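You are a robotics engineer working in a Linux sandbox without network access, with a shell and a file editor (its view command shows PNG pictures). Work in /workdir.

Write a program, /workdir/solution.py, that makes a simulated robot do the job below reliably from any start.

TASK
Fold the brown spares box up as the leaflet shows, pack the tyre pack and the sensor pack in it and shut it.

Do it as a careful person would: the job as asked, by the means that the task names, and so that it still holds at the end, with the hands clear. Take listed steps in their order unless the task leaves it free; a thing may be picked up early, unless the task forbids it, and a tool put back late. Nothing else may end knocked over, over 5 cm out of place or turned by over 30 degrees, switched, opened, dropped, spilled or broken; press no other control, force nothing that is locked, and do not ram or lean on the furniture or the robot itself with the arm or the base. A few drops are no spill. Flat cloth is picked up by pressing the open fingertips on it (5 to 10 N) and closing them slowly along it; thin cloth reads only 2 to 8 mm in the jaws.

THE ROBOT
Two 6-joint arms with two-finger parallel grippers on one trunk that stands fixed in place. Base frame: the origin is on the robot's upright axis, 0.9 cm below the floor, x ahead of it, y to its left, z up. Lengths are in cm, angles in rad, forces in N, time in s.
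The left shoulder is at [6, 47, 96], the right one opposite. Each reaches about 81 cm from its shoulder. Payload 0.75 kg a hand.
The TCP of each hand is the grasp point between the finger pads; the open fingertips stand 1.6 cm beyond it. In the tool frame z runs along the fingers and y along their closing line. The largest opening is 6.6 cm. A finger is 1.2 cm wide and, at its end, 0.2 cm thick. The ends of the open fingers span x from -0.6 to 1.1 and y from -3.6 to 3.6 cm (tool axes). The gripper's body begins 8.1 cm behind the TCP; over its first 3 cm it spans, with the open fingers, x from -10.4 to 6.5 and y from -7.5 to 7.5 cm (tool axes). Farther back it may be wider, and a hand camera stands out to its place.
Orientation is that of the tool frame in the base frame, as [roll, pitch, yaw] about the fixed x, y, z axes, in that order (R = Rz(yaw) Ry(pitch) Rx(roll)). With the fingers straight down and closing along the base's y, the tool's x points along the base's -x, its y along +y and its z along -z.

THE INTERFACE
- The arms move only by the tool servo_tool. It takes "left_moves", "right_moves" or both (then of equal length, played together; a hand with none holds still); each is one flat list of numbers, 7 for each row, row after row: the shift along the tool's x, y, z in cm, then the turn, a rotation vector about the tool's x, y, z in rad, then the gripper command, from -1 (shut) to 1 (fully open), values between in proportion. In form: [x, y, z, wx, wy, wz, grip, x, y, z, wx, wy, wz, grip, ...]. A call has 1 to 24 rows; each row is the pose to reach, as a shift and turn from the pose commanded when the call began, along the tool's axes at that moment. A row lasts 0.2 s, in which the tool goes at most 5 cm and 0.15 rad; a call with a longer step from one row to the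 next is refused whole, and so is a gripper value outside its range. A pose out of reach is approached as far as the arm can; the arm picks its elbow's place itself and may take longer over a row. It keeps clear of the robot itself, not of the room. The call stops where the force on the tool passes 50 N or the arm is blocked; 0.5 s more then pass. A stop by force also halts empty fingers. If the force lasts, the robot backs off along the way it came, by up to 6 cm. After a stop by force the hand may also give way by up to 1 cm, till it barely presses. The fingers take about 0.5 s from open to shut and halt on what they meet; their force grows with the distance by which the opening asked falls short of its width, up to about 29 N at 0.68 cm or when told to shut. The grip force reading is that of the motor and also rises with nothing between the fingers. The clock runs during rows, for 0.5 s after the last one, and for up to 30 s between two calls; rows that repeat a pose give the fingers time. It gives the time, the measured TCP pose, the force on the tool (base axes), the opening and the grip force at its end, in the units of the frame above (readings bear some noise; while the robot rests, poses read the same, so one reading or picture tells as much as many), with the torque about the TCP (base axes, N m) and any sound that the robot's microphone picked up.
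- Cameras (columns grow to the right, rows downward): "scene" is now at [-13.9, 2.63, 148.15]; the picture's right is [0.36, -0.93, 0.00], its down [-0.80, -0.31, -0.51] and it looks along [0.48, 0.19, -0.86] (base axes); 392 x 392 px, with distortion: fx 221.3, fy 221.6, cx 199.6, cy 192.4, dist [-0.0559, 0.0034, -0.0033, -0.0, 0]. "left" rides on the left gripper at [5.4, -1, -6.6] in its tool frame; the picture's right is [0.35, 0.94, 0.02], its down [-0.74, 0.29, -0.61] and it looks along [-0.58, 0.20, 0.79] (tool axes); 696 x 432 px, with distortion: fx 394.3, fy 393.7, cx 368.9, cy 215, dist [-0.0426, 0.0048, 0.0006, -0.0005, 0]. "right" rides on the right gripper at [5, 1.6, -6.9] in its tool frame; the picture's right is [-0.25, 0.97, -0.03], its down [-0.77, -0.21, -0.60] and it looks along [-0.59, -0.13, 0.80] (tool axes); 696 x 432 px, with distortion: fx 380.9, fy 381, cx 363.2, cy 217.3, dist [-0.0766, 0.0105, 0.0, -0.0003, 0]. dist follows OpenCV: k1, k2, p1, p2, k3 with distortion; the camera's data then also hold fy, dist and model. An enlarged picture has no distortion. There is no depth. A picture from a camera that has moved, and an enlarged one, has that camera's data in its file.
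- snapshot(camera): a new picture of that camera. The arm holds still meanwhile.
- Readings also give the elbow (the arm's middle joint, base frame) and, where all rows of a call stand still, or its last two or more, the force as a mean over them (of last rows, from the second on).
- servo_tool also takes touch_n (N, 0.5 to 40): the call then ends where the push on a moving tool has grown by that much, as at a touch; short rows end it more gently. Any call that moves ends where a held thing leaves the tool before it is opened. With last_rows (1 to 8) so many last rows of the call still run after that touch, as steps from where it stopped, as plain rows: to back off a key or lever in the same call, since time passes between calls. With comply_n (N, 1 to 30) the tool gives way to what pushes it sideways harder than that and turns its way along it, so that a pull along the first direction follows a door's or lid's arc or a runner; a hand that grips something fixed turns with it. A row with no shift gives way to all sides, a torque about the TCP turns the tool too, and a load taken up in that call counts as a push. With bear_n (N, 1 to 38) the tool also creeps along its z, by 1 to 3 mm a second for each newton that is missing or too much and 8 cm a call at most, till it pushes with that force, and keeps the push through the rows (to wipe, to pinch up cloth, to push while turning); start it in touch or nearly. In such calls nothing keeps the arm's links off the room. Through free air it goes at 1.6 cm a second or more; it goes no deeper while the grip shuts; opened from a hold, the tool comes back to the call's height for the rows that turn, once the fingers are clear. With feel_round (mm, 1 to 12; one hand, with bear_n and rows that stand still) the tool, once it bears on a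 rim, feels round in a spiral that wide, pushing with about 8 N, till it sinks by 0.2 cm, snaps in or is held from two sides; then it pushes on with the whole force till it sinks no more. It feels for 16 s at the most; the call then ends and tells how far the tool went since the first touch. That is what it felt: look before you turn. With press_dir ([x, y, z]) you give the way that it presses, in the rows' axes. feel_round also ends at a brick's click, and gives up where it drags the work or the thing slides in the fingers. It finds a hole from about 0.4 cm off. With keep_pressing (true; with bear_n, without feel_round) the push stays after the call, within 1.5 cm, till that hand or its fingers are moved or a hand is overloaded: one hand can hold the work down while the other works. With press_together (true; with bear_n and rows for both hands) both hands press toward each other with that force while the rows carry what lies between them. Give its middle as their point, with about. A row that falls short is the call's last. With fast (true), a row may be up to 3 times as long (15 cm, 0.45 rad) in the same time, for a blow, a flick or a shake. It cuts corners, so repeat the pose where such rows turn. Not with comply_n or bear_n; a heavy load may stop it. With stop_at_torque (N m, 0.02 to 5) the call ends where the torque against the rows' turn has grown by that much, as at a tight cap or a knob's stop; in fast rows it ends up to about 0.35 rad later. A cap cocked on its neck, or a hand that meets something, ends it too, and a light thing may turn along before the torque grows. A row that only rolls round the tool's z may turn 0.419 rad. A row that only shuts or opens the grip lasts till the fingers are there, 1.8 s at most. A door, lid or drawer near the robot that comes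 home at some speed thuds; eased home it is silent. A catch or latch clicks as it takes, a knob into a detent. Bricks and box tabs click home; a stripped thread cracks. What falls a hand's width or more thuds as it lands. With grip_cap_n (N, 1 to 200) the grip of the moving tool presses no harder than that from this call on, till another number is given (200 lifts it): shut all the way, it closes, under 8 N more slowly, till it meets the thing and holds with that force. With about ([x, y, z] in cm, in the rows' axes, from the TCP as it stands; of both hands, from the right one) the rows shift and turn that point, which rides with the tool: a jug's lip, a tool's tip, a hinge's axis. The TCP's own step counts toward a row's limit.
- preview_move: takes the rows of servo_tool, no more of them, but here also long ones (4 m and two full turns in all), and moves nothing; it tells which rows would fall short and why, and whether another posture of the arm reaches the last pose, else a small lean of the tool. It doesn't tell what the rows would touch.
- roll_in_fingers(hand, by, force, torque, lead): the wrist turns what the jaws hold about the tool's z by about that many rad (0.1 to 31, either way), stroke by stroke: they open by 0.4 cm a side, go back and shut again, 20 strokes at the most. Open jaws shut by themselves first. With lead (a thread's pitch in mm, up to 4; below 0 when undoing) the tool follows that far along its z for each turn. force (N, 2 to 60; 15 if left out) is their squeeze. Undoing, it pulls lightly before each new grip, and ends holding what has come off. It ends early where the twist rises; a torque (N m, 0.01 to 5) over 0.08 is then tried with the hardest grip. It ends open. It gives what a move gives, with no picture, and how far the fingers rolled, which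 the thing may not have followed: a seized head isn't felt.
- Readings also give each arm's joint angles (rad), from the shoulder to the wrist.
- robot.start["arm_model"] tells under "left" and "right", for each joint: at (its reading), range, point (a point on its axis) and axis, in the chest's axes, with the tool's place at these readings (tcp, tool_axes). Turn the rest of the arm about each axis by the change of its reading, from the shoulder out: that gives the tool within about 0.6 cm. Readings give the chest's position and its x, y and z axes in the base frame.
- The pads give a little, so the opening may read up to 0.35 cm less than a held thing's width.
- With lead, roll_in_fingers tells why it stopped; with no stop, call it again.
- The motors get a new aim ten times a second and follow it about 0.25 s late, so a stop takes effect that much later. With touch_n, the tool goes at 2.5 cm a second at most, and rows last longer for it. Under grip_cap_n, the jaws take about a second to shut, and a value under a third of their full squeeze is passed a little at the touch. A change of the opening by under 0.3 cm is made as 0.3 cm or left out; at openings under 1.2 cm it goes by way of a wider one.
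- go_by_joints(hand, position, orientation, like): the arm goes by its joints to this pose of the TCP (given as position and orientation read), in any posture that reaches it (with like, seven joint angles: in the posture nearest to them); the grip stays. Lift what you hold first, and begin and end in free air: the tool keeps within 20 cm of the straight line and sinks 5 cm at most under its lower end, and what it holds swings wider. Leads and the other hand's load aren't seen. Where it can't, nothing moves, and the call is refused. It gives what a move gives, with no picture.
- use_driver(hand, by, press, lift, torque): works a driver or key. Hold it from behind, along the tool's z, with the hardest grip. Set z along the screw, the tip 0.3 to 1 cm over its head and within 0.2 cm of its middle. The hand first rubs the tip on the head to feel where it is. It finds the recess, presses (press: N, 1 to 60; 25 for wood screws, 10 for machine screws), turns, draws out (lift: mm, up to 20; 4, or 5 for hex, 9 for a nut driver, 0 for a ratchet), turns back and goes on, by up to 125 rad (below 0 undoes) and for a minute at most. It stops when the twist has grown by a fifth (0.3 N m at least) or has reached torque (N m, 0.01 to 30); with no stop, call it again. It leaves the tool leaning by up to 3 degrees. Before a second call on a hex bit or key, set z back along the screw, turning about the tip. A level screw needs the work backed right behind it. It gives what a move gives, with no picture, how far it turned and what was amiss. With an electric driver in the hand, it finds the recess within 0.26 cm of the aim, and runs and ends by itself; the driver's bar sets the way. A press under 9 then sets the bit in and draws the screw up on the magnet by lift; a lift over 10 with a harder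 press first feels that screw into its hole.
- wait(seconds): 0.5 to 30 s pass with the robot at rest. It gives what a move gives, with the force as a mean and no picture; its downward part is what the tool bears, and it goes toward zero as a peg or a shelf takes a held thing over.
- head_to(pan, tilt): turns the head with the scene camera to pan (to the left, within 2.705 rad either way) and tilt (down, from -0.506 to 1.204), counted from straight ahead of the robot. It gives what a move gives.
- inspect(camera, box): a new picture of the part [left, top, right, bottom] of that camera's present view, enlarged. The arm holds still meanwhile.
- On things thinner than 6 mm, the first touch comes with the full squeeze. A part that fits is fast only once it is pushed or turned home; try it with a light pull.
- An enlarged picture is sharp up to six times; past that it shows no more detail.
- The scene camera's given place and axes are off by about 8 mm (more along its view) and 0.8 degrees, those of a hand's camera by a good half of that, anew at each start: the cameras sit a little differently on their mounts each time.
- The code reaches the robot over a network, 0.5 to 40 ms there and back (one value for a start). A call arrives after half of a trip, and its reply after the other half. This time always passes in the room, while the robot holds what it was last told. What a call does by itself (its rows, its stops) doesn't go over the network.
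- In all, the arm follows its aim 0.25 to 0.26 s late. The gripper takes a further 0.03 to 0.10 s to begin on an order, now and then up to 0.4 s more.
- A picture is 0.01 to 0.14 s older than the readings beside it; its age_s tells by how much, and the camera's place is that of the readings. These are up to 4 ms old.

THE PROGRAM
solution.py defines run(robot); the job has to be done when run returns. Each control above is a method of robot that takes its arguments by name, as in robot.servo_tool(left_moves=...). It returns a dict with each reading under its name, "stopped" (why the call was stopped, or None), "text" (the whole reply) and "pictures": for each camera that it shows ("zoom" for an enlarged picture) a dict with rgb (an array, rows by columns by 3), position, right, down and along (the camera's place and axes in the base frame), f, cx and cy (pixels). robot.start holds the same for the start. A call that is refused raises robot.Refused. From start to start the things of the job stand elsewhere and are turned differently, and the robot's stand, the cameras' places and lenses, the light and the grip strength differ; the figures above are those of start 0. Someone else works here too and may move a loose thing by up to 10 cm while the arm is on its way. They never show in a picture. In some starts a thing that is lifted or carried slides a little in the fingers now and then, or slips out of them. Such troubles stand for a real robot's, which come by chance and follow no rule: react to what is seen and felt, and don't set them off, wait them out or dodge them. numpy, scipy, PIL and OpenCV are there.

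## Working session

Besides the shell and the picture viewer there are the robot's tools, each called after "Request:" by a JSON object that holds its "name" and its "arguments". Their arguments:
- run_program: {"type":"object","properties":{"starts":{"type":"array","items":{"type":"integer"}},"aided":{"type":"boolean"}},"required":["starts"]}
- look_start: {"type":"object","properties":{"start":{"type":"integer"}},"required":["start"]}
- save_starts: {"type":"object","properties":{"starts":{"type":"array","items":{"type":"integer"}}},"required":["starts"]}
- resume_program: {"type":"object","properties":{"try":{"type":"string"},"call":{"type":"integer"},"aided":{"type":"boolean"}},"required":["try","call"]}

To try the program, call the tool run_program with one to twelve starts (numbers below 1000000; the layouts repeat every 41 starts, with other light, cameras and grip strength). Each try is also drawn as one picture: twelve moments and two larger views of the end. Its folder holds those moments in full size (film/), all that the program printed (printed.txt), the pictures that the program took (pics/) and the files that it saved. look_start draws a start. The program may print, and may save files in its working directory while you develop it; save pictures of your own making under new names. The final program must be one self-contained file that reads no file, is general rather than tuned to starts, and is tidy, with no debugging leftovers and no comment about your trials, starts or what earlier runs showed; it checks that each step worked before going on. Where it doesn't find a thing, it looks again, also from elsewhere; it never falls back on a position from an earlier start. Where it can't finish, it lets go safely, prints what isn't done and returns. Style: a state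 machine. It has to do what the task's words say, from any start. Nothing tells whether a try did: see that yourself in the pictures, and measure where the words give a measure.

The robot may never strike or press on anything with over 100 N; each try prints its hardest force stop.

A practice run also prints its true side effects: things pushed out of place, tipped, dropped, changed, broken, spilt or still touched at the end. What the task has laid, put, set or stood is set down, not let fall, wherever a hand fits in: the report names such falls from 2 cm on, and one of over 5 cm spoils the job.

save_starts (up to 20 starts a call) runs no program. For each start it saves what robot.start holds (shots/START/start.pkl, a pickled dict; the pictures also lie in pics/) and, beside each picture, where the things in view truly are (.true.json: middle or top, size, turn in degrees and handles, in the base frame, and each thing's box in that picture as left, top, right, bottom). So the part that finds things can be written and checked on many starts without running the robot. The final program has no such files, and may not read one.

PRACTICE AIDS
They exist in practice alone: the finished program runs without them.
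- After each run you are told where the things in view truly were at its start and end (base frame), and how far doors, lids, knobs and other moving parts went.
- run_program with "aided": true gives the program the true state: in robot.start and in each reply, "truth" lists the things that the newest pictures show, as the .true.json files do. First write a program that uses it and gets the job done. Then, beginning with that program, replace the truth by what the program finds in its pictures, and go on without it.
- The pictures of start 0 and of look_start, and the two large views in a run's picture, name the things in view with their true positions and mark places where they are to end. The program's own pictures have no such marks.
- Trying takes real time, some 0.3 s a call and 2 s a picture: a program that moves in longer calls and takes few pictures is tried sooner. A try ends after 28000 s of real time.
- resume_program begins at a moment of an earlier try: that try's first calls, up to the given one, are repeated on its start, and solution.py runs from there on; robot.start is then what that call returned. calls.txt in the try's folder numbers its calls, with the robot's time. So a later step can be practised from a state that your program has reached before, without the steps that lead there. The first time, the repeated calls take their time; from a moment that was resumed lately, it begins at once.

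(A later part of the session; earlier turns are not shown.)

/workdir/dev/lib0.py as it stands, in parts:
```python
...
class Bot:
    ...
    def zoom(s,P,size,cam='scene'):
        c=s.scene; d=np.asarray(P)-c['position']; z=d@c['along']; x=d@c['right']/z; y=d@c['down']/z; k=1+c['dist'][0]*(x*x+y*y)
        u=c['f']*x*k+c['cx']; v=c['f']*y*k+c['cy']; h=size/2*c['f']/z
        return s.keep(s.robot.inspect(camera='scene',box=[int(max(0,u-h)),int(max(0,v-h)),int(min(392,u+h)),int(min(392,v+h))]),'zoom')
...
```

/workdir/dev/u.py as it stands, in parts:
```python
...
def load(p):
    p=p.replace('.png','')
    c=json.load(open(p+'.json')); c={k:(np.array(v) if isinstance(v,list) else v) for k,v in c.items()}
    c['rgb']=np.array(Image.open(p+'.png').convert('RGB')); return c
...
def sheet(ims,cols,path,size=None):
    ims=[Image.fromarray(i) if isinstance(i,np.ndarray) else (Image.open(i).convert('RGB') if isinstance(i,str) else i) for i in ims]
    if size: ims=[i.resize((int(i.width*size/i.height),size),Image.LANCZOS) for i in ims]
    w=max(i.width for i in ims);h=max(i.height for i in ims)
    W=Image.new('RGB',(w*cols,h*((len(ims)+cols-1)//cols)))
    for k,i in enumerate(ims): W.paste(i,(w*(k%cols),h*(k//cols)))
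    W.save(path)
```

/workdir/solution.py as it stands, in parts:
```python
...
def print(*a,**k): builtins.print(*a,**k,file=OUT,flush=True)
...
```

```bash
cd /workdir/dev; cat u.py fit0.py t2.py e2.py v.py r.py; ls /workdir /workdir/runs | head -80; ls /workdir/shots/0 /workdir/shots/0/pics
```

```text
import json, numpy as np, cv2
from PIL import Image
def load(p):
    p=p.replace('.png','')
    c=json.load(open(p+'.json')); c={k:(np.array(v) if isinstance(v,list) else v) for k,v in c.items()}
    c['rgb']=np.array(Image.open(p+'.png').convert('RGB')); return c
def proj(c,P):
    P=np.asarray(P,float); d=P-c['position']
    x=d@c['right']; y=d@c['down']; z=d@c['along']; x=x/z; y=y/z
    if 'dist' in c:
        k1,k2,p1,p2,k3=c['dist']; r2=x*x+y*y; f=1+k1*r2+k2*r2*r2+k3*r2**3
        x,y=x*f+2*p1*x*y+p2*(r2+2*x*x), y*f+p1*(r2+2*y*y)+2*p2*x*y
    return np.stack([c['f']*x+c['cx'],c.get('fy',c['f'])*y+c['cy']],-1)
def topview(c,x0,x1,y0,y1,z,s,o=(0,0),yaw=0):
    X,Y=np.meshgrid(np.arange(x1,x0,-1/s),np.arange(y1,y0,-1/s),indexing='ij')
    cs,sn=np.cos(yaw),np.sin(yaw)
    P=np.stack([o[0]+cs*X-sn*Y,o[1]+sn*X+cs*Y,np.full_like(X,z)],-1)
    uv=proj(c,P).astype(np.float32)
    return cv2.remap(c['rgb'],uv[...,0],uv[...,1],cv2.INTER_CUBIC)
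def sheet(ims,cols,path,size=None):
    ims=[Image.fromarray(i) if isinstance(i,np.ndarray) else (Image.open(i).convert('RGB') if isinstance(i,str) else i) for i in ims]
    if size: ims=[i.resize((int(i.width*size/i.height),size),Image.LANCZOS) for i in ims]
    w=max(i.width for i in ims);h=max(i.height for i in ims)
    W=Image.new('RGB',(w*cols,h*((len(ims)+cols-1)//cols)))
    for k,i in enumerate(ims): W.paste(i,(w*(k%cols),h*(k//cols)))
    W.save(path)
from u import *
from lib0 import *
from scipy.optimize import least_squares
HALF=[(0,34.5),(6.5,34.5),(7.67,30.2),(8.2,30.2),(8.2,29.4),(12.62,27.7),(12.62,19.45),(11.1,16.5),(10.0,15.35),(9.15,14.75),(8.2,14.55),(8.2,13.95),(8.62,13.95),(8.62,8.3),(8.97,8.3),(8.97,14.25),(12.75,14.25),(13.73,12.35),(13.73,8.3),(13.92,8.3),(13.92,-8.3),(13.73,-8.3),(13.73,-12.35),(12.75,-14.25),(8.97,-14.25),(8.97,-8.3),(8.77,-8.3),(8.77,-13.97),(8.35,-13.97),(8.35,-14.65),(8.08,-19.67),(6.5,-19.67),(6.3,-19.97),(3.2,-19.97),(3.0,-19.67),(0,-19.67)]
SLOT=[(2.93,-7.72),(2.93,-8.16),(6.55,-8.16),(6.55,-7.72),(2.93,-7.72)]
def samples(d=.35):
    P=[];N=[];thin=[]
    for poly in (HALF,SLOT):
        for a,b in zip(poly[:-1],poly[1:]):
            a=np.array(a,float);b=np.array(b,float);l=np.linalg.norm(b-a)
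            if l<.8: continue
            t=(b-a)/l;n=np.array([-t[1],t[0]])
            th=poly is SLOT or (a[0]==b[0] and 8.5<a[0]<9)
            for s in np.arange(.3,l-.25,d):
                for m in (1,-1): P.append([*((a+t*s)*[m,1]),0]);N.append([*(n*[m,1]),0]);thin.append(th)
    return np.array(P),np.array(N),np.array(thin)
P,N,THIN=samples()
def camR(c): 
    U,_,V=np.linalg.svd(np.stack([c['right'],c['down'],c['along']],1)); return U@V
def setcam(c,p,R): d=dict(c); d.update(position=p,right=R[:,0],down=R[:,1],along=R[:,2]); return d
def fit(c,B,Y,ranges=(60,40,25,12,6,4,3)):
    rgb=cv2.GaussianBlur(c['rgb'].astype(np.float32),(0,0),.7); r,g,b=rgb.transpose(2,0,1)
    card=((r>g*1.03)&(r>b*1.35)&(r>70)).astype(np.float32); green=((g>r*1.05)&(g>35)).astype(np.float32)
    W=P@Y.T+B; WN=N@Y.T; p=c['position'].copy(); R=camR(c)
    for rg in ranges:
        cc=setcam(c,p,R); uv=proj(cc,W); t=proj(cc,W+np.cross([0,0,1],WN)*.05)-uv; n=np.stack([t[:,1],-t[:,0]],1); n/=np.linalg.norm(n,axis=1)[:,None]; n*=np.sign(((proj(cc,W+WN*.05)-uv)*n).sum(1))[:,None]
        loc=(W-p)@R
        ok=(loc[:,2]>3)&(np.hypot(loc[:,0],loc[:,1])<1.25*loc[:,2])&(uv[:,0]>5)&(uv[:,1]>5)&(uv[:,0]<r.shape[1]-5)&(uv[:,1]<r.shape[0]-5)
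        if rg>10: ok&=~THIN
        s=np.arange(-rg-8,rg+8.1,.5); X=(uv[:,None]+n[:,None]*s[None,:,None]).astype(np.float32)
        pr=lambda im: cv2.remap(im,X[...,0],X[...,1],cv2.INTER_LINEAR)
        Rr,C,G=pr(r),pr(card),pr(green)
        sc=(np.roll(Rr,2,1)-np.roll(Rr,-2,1))/(np.roll(Rr,2,1)+10)*np.roll(C,5,1)*np.maximum(np.roll(G,-14,1),np.maximum(np.roll(G,-6,1),THIN[:,None]))
        sc[:,np.abs(s)>rg]=0; k=(sc*(1-.3*np.abs(s)/rg)).argmax(1); i=np.arange(len(k)); ok&=sc[i,k]>.12
        a,bb,d=sc[i,k-1],sc[i,k],sc[i,k+1]; off=s[k]+.25*np.clip((a-d)/(a-2*bb+d-1e-9),-1,1); tg=uv+n*off[:,None]
        if ok.sum()<15: return None
        f=lambda x: ((proj(setcam(c,p+x[:3],R@rv(x[3:]/50)),W[ok])-tg[ok])*n[ok]).sum(1)
        pri=lambda x: np.r_[f(x),(p+x[:3]-c['position'])*(rg/3 if rg>10 else .01)]
        o=least_squares(pri,np.zeros(6),loss='cauchy',f_scale=max(.6,rg/6)); p=p+o.x[:3]; R=R@rv(o.x[3:]/50)
    e=f(np.zeros(6)); J=o.jac; sd=np.sqrt(np.diag(np.linalg.inv(J.T@J)))
    return p,R,ok.sum(),np.median(np.abs(e)),sd
if __name__=='__main__':
    import sys
    L=pickle.load(open(sys.argv[1]+'/log.pkl','rb'))
    for t,r,c in L:
        for x in r.get('truth',[]):
            if x['name']=='brown spares box': B=np.array(x['centre'])+[0,0,.15]; Y=Rz(np.radians(x['yaw']))
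    out=[]
    for t,r0,cm in L:
        if 'left_position' in r0: r=r0
        for h,c in r0['pictures'].items():
            if h=='scene' : continue
            if h=='zoom' and c['f']>800: continue
            o=fit(c,B,Y)
            if o is None: print('fail'); continue
            p,R,n,e,sd=o
            if h=='zoom': print(h,p-c['position'],np.degrees(vr(R@camR(c).T)),n,e,sd); continue
            pt=np.array(r[h+'_position']); Rt=Rot.from_euler('xyz',r[h+'_orientation']).as_matrix()
            D=R@camR(c).T; tip=pt+Rt[:,2]*1.6; dt=p+D@(tip-c['position'])-tip
            print(h[0],q6(r,h).round(1),'dtip',dt,'dRb',np.degrees(vr(D)).round(1),'tool',Rt.T@dt,np.degrees(Rt.T@vr(D)).round(1),n,round(e,2),round(sd[:3].max(),2))
            out.append((h,q6(r,h),pt,Rt,dt,D,n,e,sd))
    pickle.dump(out,open(sys.argv[1]+'/cal.pkl','wb'))
from lib0 import *
from scipy.optimize import least_squares
import sys
C=pickle.load(open(sys.argv[1]+'/cal.pkl','rb'))
def grav(h,q):
    p,R,pt,ax=fk(h,q,True); S,E,W=pt[0],pt[2],pt[3]
    ms=[(1,(S+E)/2,.8),(2,E+(W-E)*.35,.35),(3,E+(W-E)*.8,.45),(4,W+R[:,2]*4,.2),(5,W+R@[-1.5,0,9],.6)]
    return np.array([sum(ax[j]@np.cross(c-pt[j],[0,0,-m*9.81])/100 for k,c,m in ms if k>=j) for j in range(6)])
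for h in SIDE:
  D=[c for c in C if c[0]==h and c[6]>110 and c[8][:3].max()<.2]
  for name,mask in (('off+cam',[1]*12+[0]*18),('off+cam+grav',[1]*18+[0]*12),('+sign',[1]*24+[0]*6),('+base',[1]*18+[0]*6+[1]*6)):
    mask=np.array(mask)
    def res(x):
        x=x*mask; o=[]
        for _,q,pt,Rt,dt,Dd,n,e,sd in D:
            g=grav(h,q); p0,R0=fk(h,q); p,R=fk(h,q+np.radians(x[:6]+x[12:18]*g+x[18:24]*np.tanh(g/.05)))
            Bm=rv(np.radians(x[27:30])); p=Bm@(p-[40,0,75])+[40,0,75]+x[24:27]; R=Bm@R
            tip=p+R@([0,0,1.6]+x[6:9]); R=R@rv(np.radians(x[9:12]))
            o+=[*(tip-(p0+R0[:,2]*1.6)-dt),*(np.degrees(vr(R@R0.T@Dd.T))*.4)]
        return np.r_[o,x*.02]
    o=least_squares(res,np.zeros(30)); r=o.fun[:-30].reshape(-1,6)
    print(h,name,len(D),'rms',r.std(0)/[1,1,1,.4,.4,.4]); print('    ',*[o.x[i:i+6] for i in range(0,30,6) if mask[i]])
def run(robot):
    b=Bot(robot); b.scene=robot.start['pictures']['scene']
    T={t['name']:t for t in robot.start['truth']}; B=np.array(T['brown spares box']['centre']); Y=Rz(np.radians(T['brown spares box']['yaw']))
    park={'left':([35,50,105],aim(0,0)),'right':([35,-50,105],aim(0,0))}
    for h in park: b.jump(h,*park[h])
    b.snap('scene'); b.zoom(B+Y@[0,7,0],64)
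    for v in (-12,6,24):
        for u in (-6,6): b.zoom(B+Y@[u,v,0],25)
    rng=np.random.default_rng(0)
    for h in SIDE:
        n=0
        while n<22:
            R=aim(-SIDE[h]*rng.uniform(30,120),rng.uniform(0,55),rng.uniform(-170,170))
            al=R@[-.58,0,.8]
            if al[2]>-.55: continue
            tgt=B+Y@[rng.uniform(-3,3),rng.uniform(-6,12),0]
            p=tgt-al*rng.uniform(20,32)-R@[5.2,0,-6.7]
            q=ik(h,p,R)
            if not okq(q,.1) or q[2]<.6 or q[4]<.3 or p[2]<84 or p[0]>48 or (p-R[:,2]*12)[0]>46 or p[0]<26: continue
            try: b.jump(h,p,R,like=q7(q))
            except robot.Refused as e: print('ref',e); continue
            b.keep(robot.wait(seconds=.5),'wait'); b.snap(h); n+=1
        b.jump(h,*park[h])
    dump()
#!/usr/bin/env python3
# v.py [run] [cols] [size] [filter]: contact sheet of a run's pictures
import sys,glob; sys.path.insert(0,'/workdir/dev')
from u import *
a=sys.argv[1:]+[None]*5
run=sorted(glob.glob('/workdir/runs/*'))[-1] if a[0] in (None,'-') else glob.glob(f'/workdir/runs/{a[0]}*')[0]
f=[x for x in sorted(glob.glob(run+'/pics/*.png')) if '/000_' not in x and (not a[3] or a[3]=='-' or any(k in x.split('/')[-1] for k in a[3].split(',')))]
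if a[4]: f=eval('f['+a[4]+']')
S=int(a[2] or 392); ims=[]
for x in f:
    im=Image.open(x).convert('RGB')
    if im.width>im.height*1.2: im=im.crop((130,0,130+470,432))
    im=np.array(im.resize((S,S),Image.LANCZOS)); cv2.putText(im,x.split('/')[-1][:5],(3,14),0,.5,(255,255,0)); ims.append(im)
sheet(ims,int(a[1] or 4),'/tmp/a.png'); print(run,len(f))
import re
def main(robot):
    b=Rig(robot); out=[]
    for h in SIDE:
        s=SIDE[h]
        for az,tilt,bank,flip in ((90,33,-5,0),(90,33,8,0),(90,20,0,0),(90,42,0,0),(70,33,0,0),(110,33,0,0),(0,0,30,0),(90,85,0,0),(30,40,0,0)):
            R=hand(-s*az,tilt,-s*bank); p=np.array([38,s*2.,92]); q=ik(h,p-R@TIP,R)
            try: robot.go_by_joints(hand=h,position=(p-R@TIP).tolist(),orientation=Rot.from_matrix(R).as_euler('xyz').tolist(),like=q7(q))
            except Exception as e: print(e); continue
            for z in (73,74.5,76,79):
                xs=np.arange(29,17,-.5) if az>50 and tilt<80 else np.arange(36,12,-1.)
                r=robot.preview_move(**{h+'_moves':[float(v) for x in xs for v in (*(R.T@([x,s*2.,z]-p)),0,0,0,1)]})
                m=re.search(r'row[s]? (\d+)',r['text'])
                if z==73 and az==90 and bank==-5: print(r['text'][:500])
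                out.append((h,R,z,xs[int(m.group(1))-1] if m and 'body' in r['text'] else None))
            print(h,az,tilt,bank,[o[3] and float(o[3]) for o in out[-4:]])
        R=hand(0,0); robot.go_by_joints(hand=h,position=[32,45*s,98],orientation=Rot.from_matrix(R).as_euler('xyz').tolist())
    pickle.dump(out,open('plat.pkl','wb'))
    robot.head_to(pan=.1,tilt=.98); robot.snapshot(camera='scene'); robot.snapshot(camera='left')
/workdir:
dev
pics
runs
shots
solution.py
start0

/workdir/runs:
002_start0
003_start18
004_start18
005_start18
006_start18
007_start18
008_start18
009_start18
010_start18
011_start18
012_start18
013_start18
014_start18
015_start18
016_start18
017_start18
018_start18
019_start18
020_start18
021_start18
022_start18
023_start18
024_start18
025_start18
026_start18
027_start18
028_start18
029_start18
030_start18
031_start18
032_start18
033_start18
034_start18
035_start18
036_start18
037_start18
038_start18
039_start18
040_start18
041_start18
042_start18
043_start18
044_start18
045_start18
046_start18
047_start18
048_start18
049_start18
050_start18
051_start18
052_start18
053_start18
054_start18
055_start18
/workdir/shots/0:
pics
start.pkl

/workdir/shots/0/pics:
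000_left.json
000_left.png
000_left.true.json
000_right.json
000_right.png
000_right.true.json
000_scene.json
000_scene.png
000_scene.true.json
```

```bash
cd /workdir; python3 -c "
import json
d=json.load(open('shots/3/pics/'+[f for f in __import__('os').listdir('shots/3/pics') if 'scene' in f and 'true' in f][0]))
for t in (d if isinstance(d,list) else d.get('things',d)): print(t)
" | cut -c1-330; python3 -c "
import pickle
r=pickle.load(open('/workdir/shots/3/start.pkl','rb'))
print(r.keys()); 
for c,p in r['pictures'].items(): print(c,{k:(v if k!='rgb' else v.shape) for k,v in p.items()})
"; python3 --version; python3 -c "import cv2,scipy,numpy; print(cv2.__version__,scipy.__version__,numpy.__version__)"; ls runs/038* runs/054*; cat runs/038*/solution.py 2>/dev/null | tail -20
```

```text
{'name': 'brown spares box', 'centre': [42.1, 2.9, 75.0], 'size': [17.3, 17.3, 0.3], 'yaw': -10.0, 'tilt': 0, 'foot_top_z': [74.9, 75.2], 'box': [134, 185, 183, 222]}
{'name': 'tyre pack', 'centre': [34.6, -28.0, 75.7], 'size': [9.7, 4.9, 1.7], 'yaw': -159.0, 'tilt': 0, 'foot_top_z': [74.9, 76.5], 'box': [229, 196, 254, 221]}
{'name': 'brown spares box inside', 'top': [42.1, 3.0, 75.2], 'size': [14.6, 13.6], 'yaw': -10.0}
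{'name': 'sensor pack', 'centre': [57.8, -31.5, 75.8], 'size': [7.4, 4.8, 1.8], 'yaw': 72.0, 'tilt': 0, 'foot_top_z': [74.9, 76.7], 'box': [226, 159, 244, 171]}
{'name': 'brown spares box left side', 'centre': [30.9, 4.8, 75.0], 'moves': 'turns', 'axis': [0.17, 0.98, 0.0], 'pivot': [33.6, 4.4, 75.0], 'now': -0.0, 'shut_open': [90.0, 0.0], 'box': [132, 220, 180, 235]}
{'name': 'brown spares box left back ear', 'centre': [32.9, 15.9, 75.0], 'handles': [[34.4, 18.0, 75.0]], 'moves': 'turns', 'axis': [0.98, -0.17, 0.0], 'pivot': [32.3, 13.0, 75.0], 'now': 0.0, 'shut_open': [90.0, 0.0], 'box': [117, 221, 135, 233]}
{'name': 'brown spares box left front ear', 'centre': [29.0, -6.3, 75.0], 'handles': [[29.6, -8.7, 75.0]], 'moves': 'turns', 'axis': [-0.98, 0.17, 0.0], 'pivot': [29.4, -3.3, 75.0], 'now': -0.0, 'shut_open': [90.0, 0.0], 'box': [179, 223, 196, 235]}
{'name': 'brown spares box back wall', 'centre': [44.1, 14.0, 75.0], 'moves': 'turns', 'axis': [0.98, -0.17, 0.0], 'pivot': [43.6, 11.4, 75.0], 'now': -0.0, 'shut_open': [90.0, 0.0], 'box': [120, 185, 142, 221]}
{'name': 'brown spares box front wall', 'centre': [40.1, -8.3, 75.0], 'moves': 'turns', 'axis': [-0.98, 0.17, 0.0], 'pivot': [40.6, -5.7, 75.0], 'now': -0.0, 'shut_open': [90.0, 0.0], 'box': [180, 186, 196, 223]}
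{'name': 'brown spares box inner wall', 'centre': [39.1, -14.1, 75.0], 'handles': [[38.7, -15.9, 75.0]], 'moves': 'turns', 'axis': [-0.98, 0.17, 0.0], 'pivot': [39.5, -11.6, 75.0], 'now': -0.0, 'shut_open': [90.0, 0.0], 'box': [197, 186, 212, 222]}
{'name': 'brown spares box wall top', 'centre': [39.6, -11.2, 75.0], 'moves': 'turns', 'axis': [-0.98, 0.17, 0.0], 'pivot': [39.6, -10.9, 75.0], 'now': -0.0, 'shut_open': [90.0, 0.0], 'box': [195, 186, 198, 222]}
{'name': 'brown spares box left lid wing', 'centre': [35.9, 26.8, 75.0], 'handles': [[34.5, 28.3, 75.0]], 'moves': 'turns', 'axis': [0.17, 0.98, 0.0], 'pivot': [37.9, 26.1, 75.0], 'now': 0.0, 'shut_open': [90.0, 0.0], 'box': [79, 217, 119, 229]}
{'name': 'brown spares box right front ear', 'centre': [51.2, -10.2, 75.0], 'handles': [[50.4, -12.4, 75.0]], 'moves': 'turns', 'axis': [-0.98, 0.17, 0.0], 'pivot': [51.8, -7.3, 75.0], 'now': -0.0, 'shut_open': [90.0, 0.0], 'box': [183, 177, 197, 186]}
{'name': 'brown spares box right side', 'centre': [53.2, 0.9, 75.0], 'moves': 'turns', 'axis': [-0.17, -0.98, 0.0], 'pivot': [50.6, 1.3, 75.0], 'now': -0.0, 'shut_open': [90.0, 0.0], 'box': [142, 175, 184, 186]}
{'name': 'brown spares box lid', 'centre': [46.0, 24.6, 75.0], 'moves': 'turns', 'axis': [0.98, -0.17, 0.0], 'pivot': [44.5, 16.6, 75.0], 'now': 0.0, 'shut_open': [90.0, 0.0], 'box': [78, 184, 129, 219]}
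{'name': 'brown spares box right back ear', 'centre': [55.2, 12.0, 75.0], 'handles': [[55.2, 14.3, 75.0]], 'moves': 'turns', 'axis': [0.98, -0.17, 0.0], 'pivot': [54.7, 9.1, 75.0], 'now': 0.0, 'shut_open': [90.0, 0.0], 'box': [130, 175, 145, 185]}
dict_keys(['stopped', 'text', 't', 'left_position', 'left_orientation', 'left_force', 'left_moment', 'left_width', 'left_grasp_force', 'left_joint angles', 'left_elbow', 'right_position', 'right_orientation', 'right_force', 'right_moment', 'right_width', 'right_grasp_force', 'right_joint angles', 'right_elbow', 'chest position', 'chest axes', 'head pan, tilt', 'pictures', 'arm_model'])
scene {'position': array([-12.53,  -1.24, 149.27]), 'right': array([-0.1491, -0.9888,  0.    ]), 'down': array([-0.7683,  0.1158, -0.6295]), 'along': array([ 0.6225, -0.0939, -0.777 ]), 'f': 230.5, 'cx': 194.1, 'cy': 192.0, 'fy': 231.4, 'dist': array([-0.0547, -0.0033,  0.0011,  0.0005,  0.    ]), 'model': 'radial', 'age_s': 0.126, 'rgb': (392, 392, 3)}
right {'position': array([ 37.55, -35.21, 109.96]), 'right': array([ 0.1999,  0.9782, -0.0558]), 'down': array([ 0.7578, -0.1183,  0.6416]), 'along': array([ 0.621 , -0.1705, -0.765 ]), 'f': 398.3, 'cx': 337.2, 'cy': 221.0, 'fy': 398.0, 'dist': array([-0.0062, -0.0155, -0.0007,  0.0002,  0.    ]), 'model': 'radial', 'age_s': 0.103, 'rgb': (432, 696, 3)}
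left {'position': array([ 24.12,   3.84, 111.68]), 'right': array([-0.2672,  0.9604,  0.0786]), 'down': array([0.7886, 0.1711, 0.5906]), 'along': array([ 0.5538,  0.2198, -0.8031]), 'f': 340.6, 'cx': 348.0, 'cy': 220.0, 'fy': 340.6, 'dist': array([-0.0053,  0.0004,  0.0007, -0.0006,  0.    ]), 'model': 'radial', 'age_s': 0.114, 'rgb': (432, 696, 3)}
Python 3.13.15
4.12.0 1.16.1 2.3.5
runs/038_start18:
calls.txt
film
film.png
out.txt
pics
printed.txt
solution.py

runs/054_start18:
calls.txt
film
film.png
out.txt
pics
printed.txt
solution.py
        Q=flap_point(a,min(t*.9,88),rho,.2,t-min(t*.9,88)); T=np.array([0,*T]); d=Q-T
        return kv(T,np.degrees(np.arctan2(d[2],d[1])),np.linalg.norm(d),[0,*F],-1)
    def two(T,Q,F):
        T=np.array([0,*T]); d=np.array([0,*Q])-T
        return kv(T,np.degrees(np.arctan2(d[2],d[1])),np.linalg.norm(d),[0,*F],-1)
    ks=[roll(75,(-9.1,2.7),(3,-.5)),roll(103,(-9.1,2.7),(2,-2)),roll(50,(-9.05,2.7),(4,0)),roll(75,(-9.1,2.7),(3,-.5)),roll(90,(-9.1,2.7),(3,-1.5)),roll(105,(-9.1,2.7),(2,-2),rho=3),roll(120,(-9.2,2.7),(1.5,-2.5),rho=3.2),
        two((-9.2,2.5),(-5.2,2.7),(1,-3)),two((-9.3,1.6),(-5.9,1.3),(1,-4)),two((-9.2,1.4),(-6.8,1.2),(0,-2)),two((-9.1,1.3),(-7.6,1.2),(0,0)),kv([0,-8.3,1.2],-3,0)]
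    for k in ks: b.do(h,k,'k'); print('      F',b.r['right_force'],b.r['right_grasp_force'])
    R=hand(0,0,-3)
    b.do(h,[K([0,-8.3,1.2],R,w) for w in (.7,1,1.3,1.6,2,4,4)]+[K([0,-8.3,9],R,4)],'free')
def run(robot):
    b=Rig(robot); h='right'; R=hand(0,0,0)
    def st(): print('     ',[b.ang(n) for n in ('FW','WT','IW')],b.r['right_grasp_force'],b.r['right_force'],b.r.get('sound'))
    b.fly(h,K([0,-8.3,11],R))
    for cap in (4,8,14,200):
        b.do(h,[K([0,-8.3,8],R,3),K([0,-8.3,2.6],R,3)])
        b.do(h,K([0,-8.3,2.6],R,0),'cap%d'%cap,grip_cap_n=cap,hold=8); st()
        b.do(h,[K([0,-8.3,2.6],R,0,[0,0,-12]),K([0,-8.3,1.5],R,0,[0,0,-12])],'down',step=.3); st()
        b.do(h,[K([0,-8.3,2.6],R,0),K([0,-8.3,2.6],R,3)],'open',hold=3); st()
    b.up(h); b.show('end')
```

```bash
cd /workdir; for r in 036 037 038; do echo == $r; cat runs/${r}_*/out.txt | cut -c1-200 | tail -60; done
```

```text
== 036
#7 t234 pinch  r p[ 0.2 -8.7  1.5][ 0.2 -7.8  1.5] e[ 0.2 -0.1  0.3] w0.92 RS=90 LS=90 RFE=90 LFE=90 RBE=80 LBE=79 FW=90 WT=69 IW=110 |box [0.  0.  0.1] 0 0
#8 t235 open  r p[  0.2 -10.1   1.3][ 0.2 -6.5  1.1] e[ 0.2 -0.1  0. ] w3.53 RS=90 LS=90 RFE=90 LFE=90 RBE=80 LBE=79 FW=90 WT=70 IW=109 |box [0.  0.  0.1] 0 0
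#9 t237 pinch  r p[ 0.2 -8.8  1.2][ 0.2 -8.   1.2] e[ 0.2 -0.2 -0. ] w0.82 RS=90 LS=90 RFE=90 LFE=90 RBE=80 LBE=79 FW=90 WT=70 IW=110 |box [0.  0.  0.1] 0 0
#10 t238 open  r p[  0.2 -10.2   1.3][ 0.2 -6.6  1.1] e[ 0.2 -0.2  0. ] w3.53 RS=90 LS=90 RFE=90 LFE=90 RBE=80 LBE=79 FW=90 WT=70 IW=109 |box [0.  0.  0.1] 0 0
#11 t240 pinch  r p[ 0.3 -8.8  1.2][ 0.3 -8.   1.2] e[ 0.3 -0.2 -0. ] w0.82 RS=90 LS=90 RFE=90 LFE=90 RBE=80 LBE=79 FW=90 WT=70 IW=110 |box [0.  0.  0.1] 0 0
#12 t241 open  r p[  0.2 -10.1   1.3][ 0.2 -6.6  1.1] e[ 0.2 -0.2 -0. ] w3.53 RS=90 LS=90 RFE=90 LFE=90 RBE=80 LBE=79 FW=90 WT=70 IW=109 |box [0.  0.  0.1] 0 0
#13 t243 pinch  r p[ 0.2 -8.8  1.3][ 0.2 -8.   1.3] e[ 0.2 -0.2  0.1] w0.82 RS=90 LS=90 RFE=90 LFE=90 RBE=80 LBE=79 FW=90 WT=70 IW=110 |box [0.  0.  0.1] 0 0
#14 t244 open  r p[  0.2 -10.1   1.4][ 0.2 -6.6  1.2] e[ 0.2 -0.2  0.1] w3.53 RS=90 LS=90 RFE=90 LFE=90 RBE=80 LBE=79 FW=90 WT=70 IW=109 |box [0.  0.  0.1] 0 0
#17 t249 end  RS=90 LS=90 RFE=90 LFE=90 RBE=80 LBE=79 FW=90 WT=70 IW=109 |box [ 0.1 -0.   0.1] 0 0
== 037
#4 t253 N0  r p[ 0.  -8.1  6. ] e[0.  0.  0.2] w0.00 RS=90 LS=90 RBE=80 LBE=79 FW=90 WT=70 IW=109 |box [0.  0.  0.1] 0 0
#5 t254 N3  r p[-0.2 -8.2  5.6] e[-0.2 -0.1 -0.2] w0.00 RS=90 LS=90 RBE=80 LBE=79 FW=90 WT=70 IW=108 |box [0.  0.  0.1] 0 0
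#6 t255 N6  r p[-0.2 -8.2  5.6] e[-0.2 -0.1 -0.2] w0.00 RS=90 LS=90 RBE=80 LBE=79 FW=90 WT=70 IW=108 |box [0.  0.  0.1] 0 0
#7 t256 N10  r p[-0.1 -8.3  5.6] e[-0.1 -0.1 -0.2] w0.00 RS=90 LS=90 RBE=80 LBE=79 FW=90 WT=70 IW=108 |box [0.  0.  0.1] 0 0
#8 t257 N15  r p[-0.1 -8.3  5.7] e[-0.1 -0.1 -0.1] w0.00 RS=89 LS=90 RBE=80 LBE=79 FW=90 WT=70 IW=108 |box [0.  0.  0.1] 0 0
#9 t258 N20  r p[-0.1 -8.2  5.7] e[-0.1 -0.1 -0.1] w0.00 RS=89 LS=90 RBE=80 LBE=79 FW=90 WT=70 IW=108 |box [0.  0.  0.1] 0 0
t: 257.9
left_position: [40.38, 8.11, 86.19]
left_orientation: [-3.126, 0.719, 1.899]
left_force: [-2.0, 1.3, -6.1]
left_moment: [0.0, -0.15, 0.05]
left_width: 0.0
left_grasp_force: 24.7
left_joint angles: [0.714, 0.421, 0.0, 1.869, 1.049, 0.41, -1.428]
left_elbow: [19.4, 35.42, 120.99]
right_position: [40.75, -4.7, 81.85]
right_orientation: [-3.123, 0.204, -1.445]
right_force: [-5.0, -5.8, 22.1]
right_moment: [0.19, -0.02, -0.05]
right_width: 0.0
right_grasp_force: 23.0
right_joint angles: [0.831, 0.738, 0.0, 1.271, 0.169, 0.99, -0.948]
right_elbow: [22.59, -28.81, 114.2]
right joints allow a turn about the tool's z of: [4.014, -2.094]
chest position: [-0.01, 0.03, 96.0]
chest axes: [[1.0, 0.0, 0.0003], [0.0, 1.0, -0.0001], [-0.0003, 0.0001, 1.0]]
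head pan, tilt: [-0.094, 0.916]
#11 t260 end  RS=89 LS=90 LFE=90 LBE=79 FW=90 WT=70 IW=108 |box [0.  0.  0.1] 0 0
== 038
#4 t255 cap4  r p[-0.1 -8.8  2.5][-0.1 -8.   2.5] e[-0.1 -0.1 -0.1] w0.86 RS=90 LS=90 RFE=90 LFE=90 RBE=80 LBE=79 FW=90 WT=70 IW=110 |box [-0.  -0.1  0.1] 0 0
      [90.0, 69.9, 110.2] 12.1 [-1.9, -1.0, 2.9] None
  MSG ['heard: click, click']
#5 t257 down  r p[-0.2 -8.8  2.3][-0.2 -8.   2.3] e[-0.2 -0.1  0.8] w0.89 RS=90 LS=90 RFE=90 LFE=90 RBE=80 LBE=79 FW=90 WT=81 IW=100 |box [-0.  -0.1  0.1] 0 0
      [90.1, 80.6, 99.8] 12.5 [-4.9, -5.2, 25.5] None
#6 t259 open  r p[-0.1 -9.8  2.5][-0.1 -6.8  2.5] e[-0.1  0.  -0.1] w2.97 RS=90 LS=90 RFE=90 LFE=90 RBE=80 LBE=79 FW=90 WT=81 IW=98 |box [-0.  -0.1  0.1] 0 0
      [89.5, 80.7, 98.4] 0.1 [-4.2, -4.7, -4.9] None
#8 t265 cap8  r p[ 0.3 -8.8  2.7][ 0.3 -8.   2.7] e[ 0.3 -0.1  0.1] w0.86 RS=90 LS=90 RFE=90 LFE=90 RBE=80 LBE=79 FW=90 WT=81 IW=99 |box [0.  0.  0.1] 0 0
      [89.7, 81.1, 99.3] 15.5 [5.5, 8.0, 5.6] None
#9 t267 down  r p[ 0.3 -8.8  2.7][ 0.3 -7.9  2.7] e[ 0.3 -0.   1.2] w0.86 RS=90 LS=90 RFE=90 LFE=90 RBE=80 LBE=79 FW=90 WT=81 IW=99 |box [0.  0.  0.1] 0 0
      [90.1, 81.2, 99.3] 15.6 [0.6, 1.0, 27.4] None
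#10 t269 open  r p[ 0.2 -9.8  2.9][ 0.2 -6.9  2.9] e[ 0.2 -0.1  0.3] w2.97 RS=90 LS=90 RFE=90 LFE=90 RBE=80 LBE=79 FW=90 WT=81 IW=98 |box [0.  0.  0.1] 0 0
      [89.5, 81.2, 97.9] 0.1 [-0.6, -1.1, -3.4] None
#12 t275 cap14  r p[ 0.2 -8.9  2.5][ 0.2 -8.   2.5] e[ 0.2 -0.1 -0.1] w0.86 RS=90 LS=90 RFE=90 LFE=90 RBE=80 LBE=79 FW=90 WT=82 IW=99 |box [-0.1 -0.1  0.1] 0 0
      [89.6, 81.8, 98.6] 14.2 [-5.4, -6.5, 2.8] None
#13 t277 down  r p[ 0.3 -8.9  2.5][ 0.3 -8.   2.5] e[ 0.3 -0.2  1. ] w0.89 RS=90 LS=90 RFE=90 LFE=90 RBE=80 LBE=79 FW=90 WT=82 IW=99 |box [-0.1 -0.1  0.1] 0 0
      [89.7, 81.9, 98.6] 14.8 [0.0, 0.9, 24.0] None
#14 t279 open  r p[ 0.4 -9.9  2.7][ 0.4 -6.9  2.7] e[ 0.4 -0.1  0.1] w2.97 RS=90 LS=90 RFE=90 LFE=90 RBE=80 LBE=79 FW=90 WT=82 IW=97 |box [-0.1 -0.1  0.1] 0 0
      [89.5, 81.8, 97.3] 0.1 [3.9, 6.1, -4.0] None
#16 t284 cap200  r p[ 0.  -9.   2.8][ 0.  -8.2  2.8] e[ 0.  -0.3  0.2] w0.82 RS=90 LS=90 RFE=90 LFE=90 RBE=80 LBE=79 FW=90 WT=82 IW=98 |box [-0.  -0.3  0.1] 0 0
      [89.7, 82.1, 98.3] 31.9 [-0.4, -1.8, 3.7] None
#17 t285 down  r p[ 0.1 -9.   2.8][ 0.1 -8.2  2.8] e[ 0.1 -0.3  1.3] w0.82 RS=90 LS=90 RFE=90 LFE=90 RBE=80 LBE=79 FW=90 WT=82 IW=98 |box [-0.  -0.3  0.1] 0 0
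      [89.9, 82.1, 98.3] 32.5 [-7.8, -9.9, 28.7] None
#18 t287 open  r p[ 0.3 -9.9  2.9][ 0.2 -6.9  2.9] e[ 0.2 -0.1  0.3] w3.04 RS=90 LS=90 RFE=90 LFE=90 RBE=80 LBE=79 FW=90 WT=82 IW=97 |box [-0.  -0.3  0.1] 0 0
      [89.5, 82.0, 97.1] 0.0 [-5.6, -7.7, -1.8] None
#19 t289 end  RS=90 LS=90 RFE=90 LFE=90 RBE=80 LBE=79 FW=90 WT=82 IW=97 |box [-0.  -0.3  0.1] 0 0
```

```bash
cd /workdir; python3 -c "
import sys; sys.path.insert(0,'dev')
from u import *
sheet([f'shots/{i}/pics/000_scene.png' for i in range(20)],5,'/tmp/a.png')
"
```

```text
(no output)
```

View /tmp/a.png

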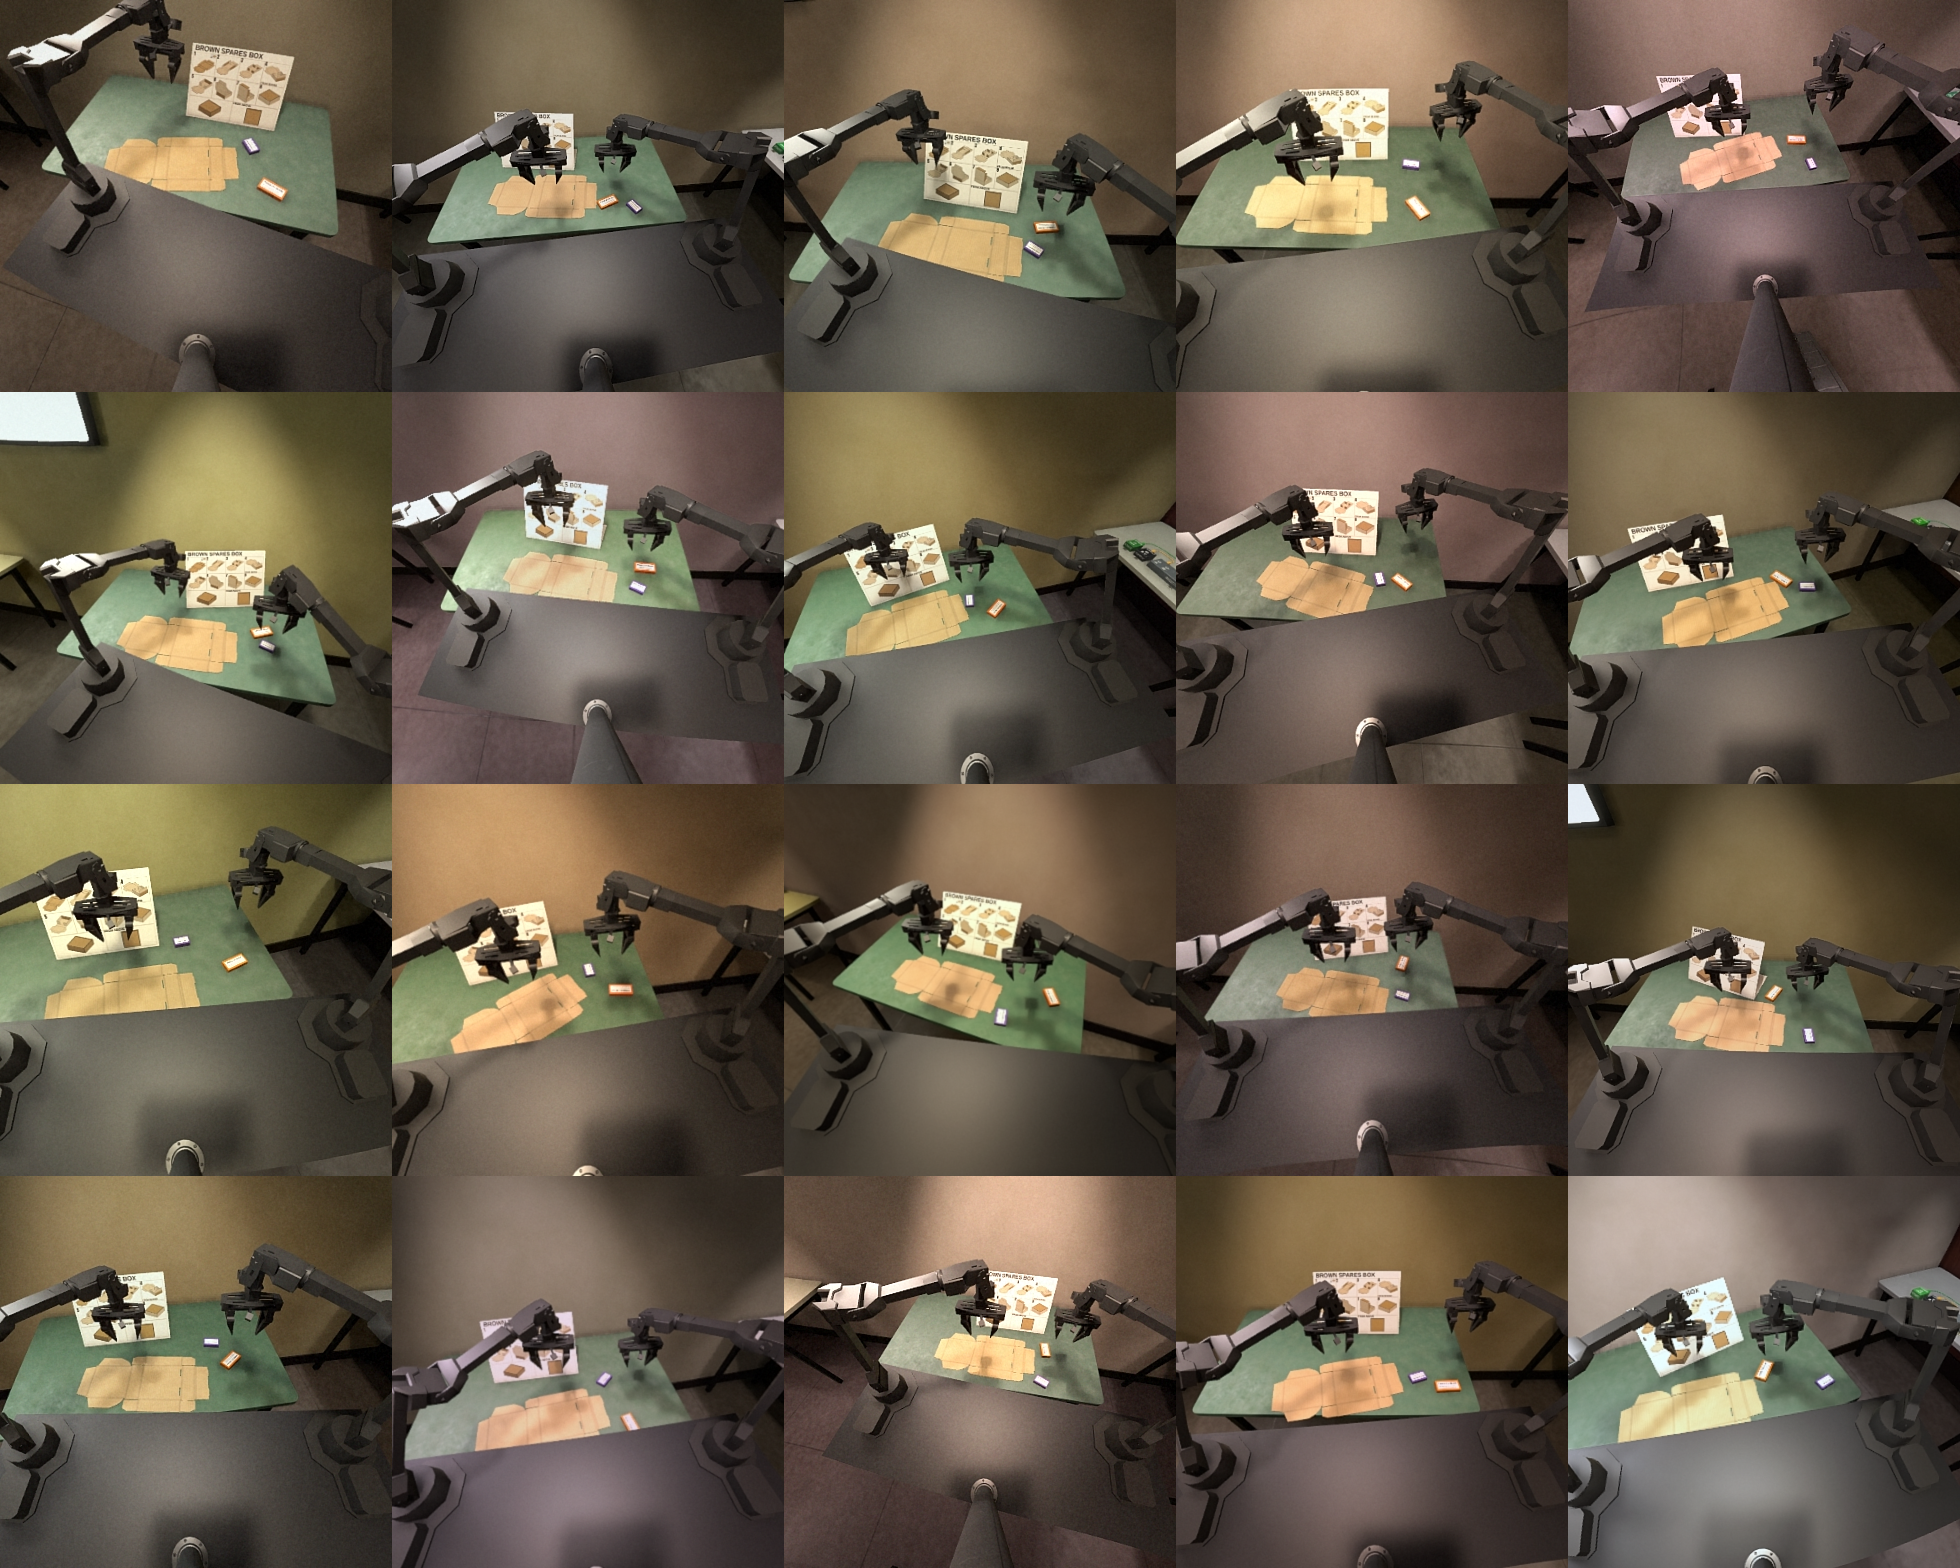

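```bash
cd /workdir; for r in runs/0[2-5]*; do echo -n "$(basename $r | cut -c1-3):$(ls $r/pics | grep -c 'zoom.png') "; done; echo; python3 -c "
import sys,glob; sys.path.insert(0,'dev')
from u import *
f=[]
for r,i in (('022',-1),('026',-1),('030',0),('035',-1),('049',-1),('050',-1),('051',-1),('054',-1)):
    g=sorted(glob.glob(f'runs/{r}*/pics/*zoom.png'))
    if g: f.append(g[i])
print(f); sheet(f,4,'/tmp/a.png',470)
"
```

```text
020:0 021:0 022:0 023:0 024:0 025:0 026:0 027:0 028:0 029:8 030:11 031:10 032:11 033:8 034:1 035:1 036:1 037:2 038:1 039:5 040:2 041:2 042:1 043:3 044:7 045:2 046:5 047:5 048:1 049:1 050:9 051:4 052:0 053:4 054:4 055:0 
['runs/030_start18/pics/084_zoom.png', 'runs/035_start18/pics/085_zoom.png', 'runs/049_start18/pics/177_zoom.png', 'runs/050_start18/pics/308_zoom.png', 'runs/051_start18/pics/294_zoom.png', 'runs/054_start18/pics/322_zoom.png']ls: cannot access 'runs/020_start18/pics': No such file or directory
ls: cannot access 'runs/021_start18/pics': No such file or directory
ls: cannot access 'runs/022_start18/pics': No such file or directory
ls: cannot access 'runs/023_start18/pics': No such file or directory
ls: cannot access 'runs/024_start18/pics': No such file or directory
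ls: cannot access 'runs/025_start18/pics': No such file or directory
ls: cannot access 'runs/026_start18/pics': No such file or directory
ls: cannot access 'runs/027_start18/pics': No such file or directory
ls: cannot access 'runs/028_start18/pics': No such file or directory
```

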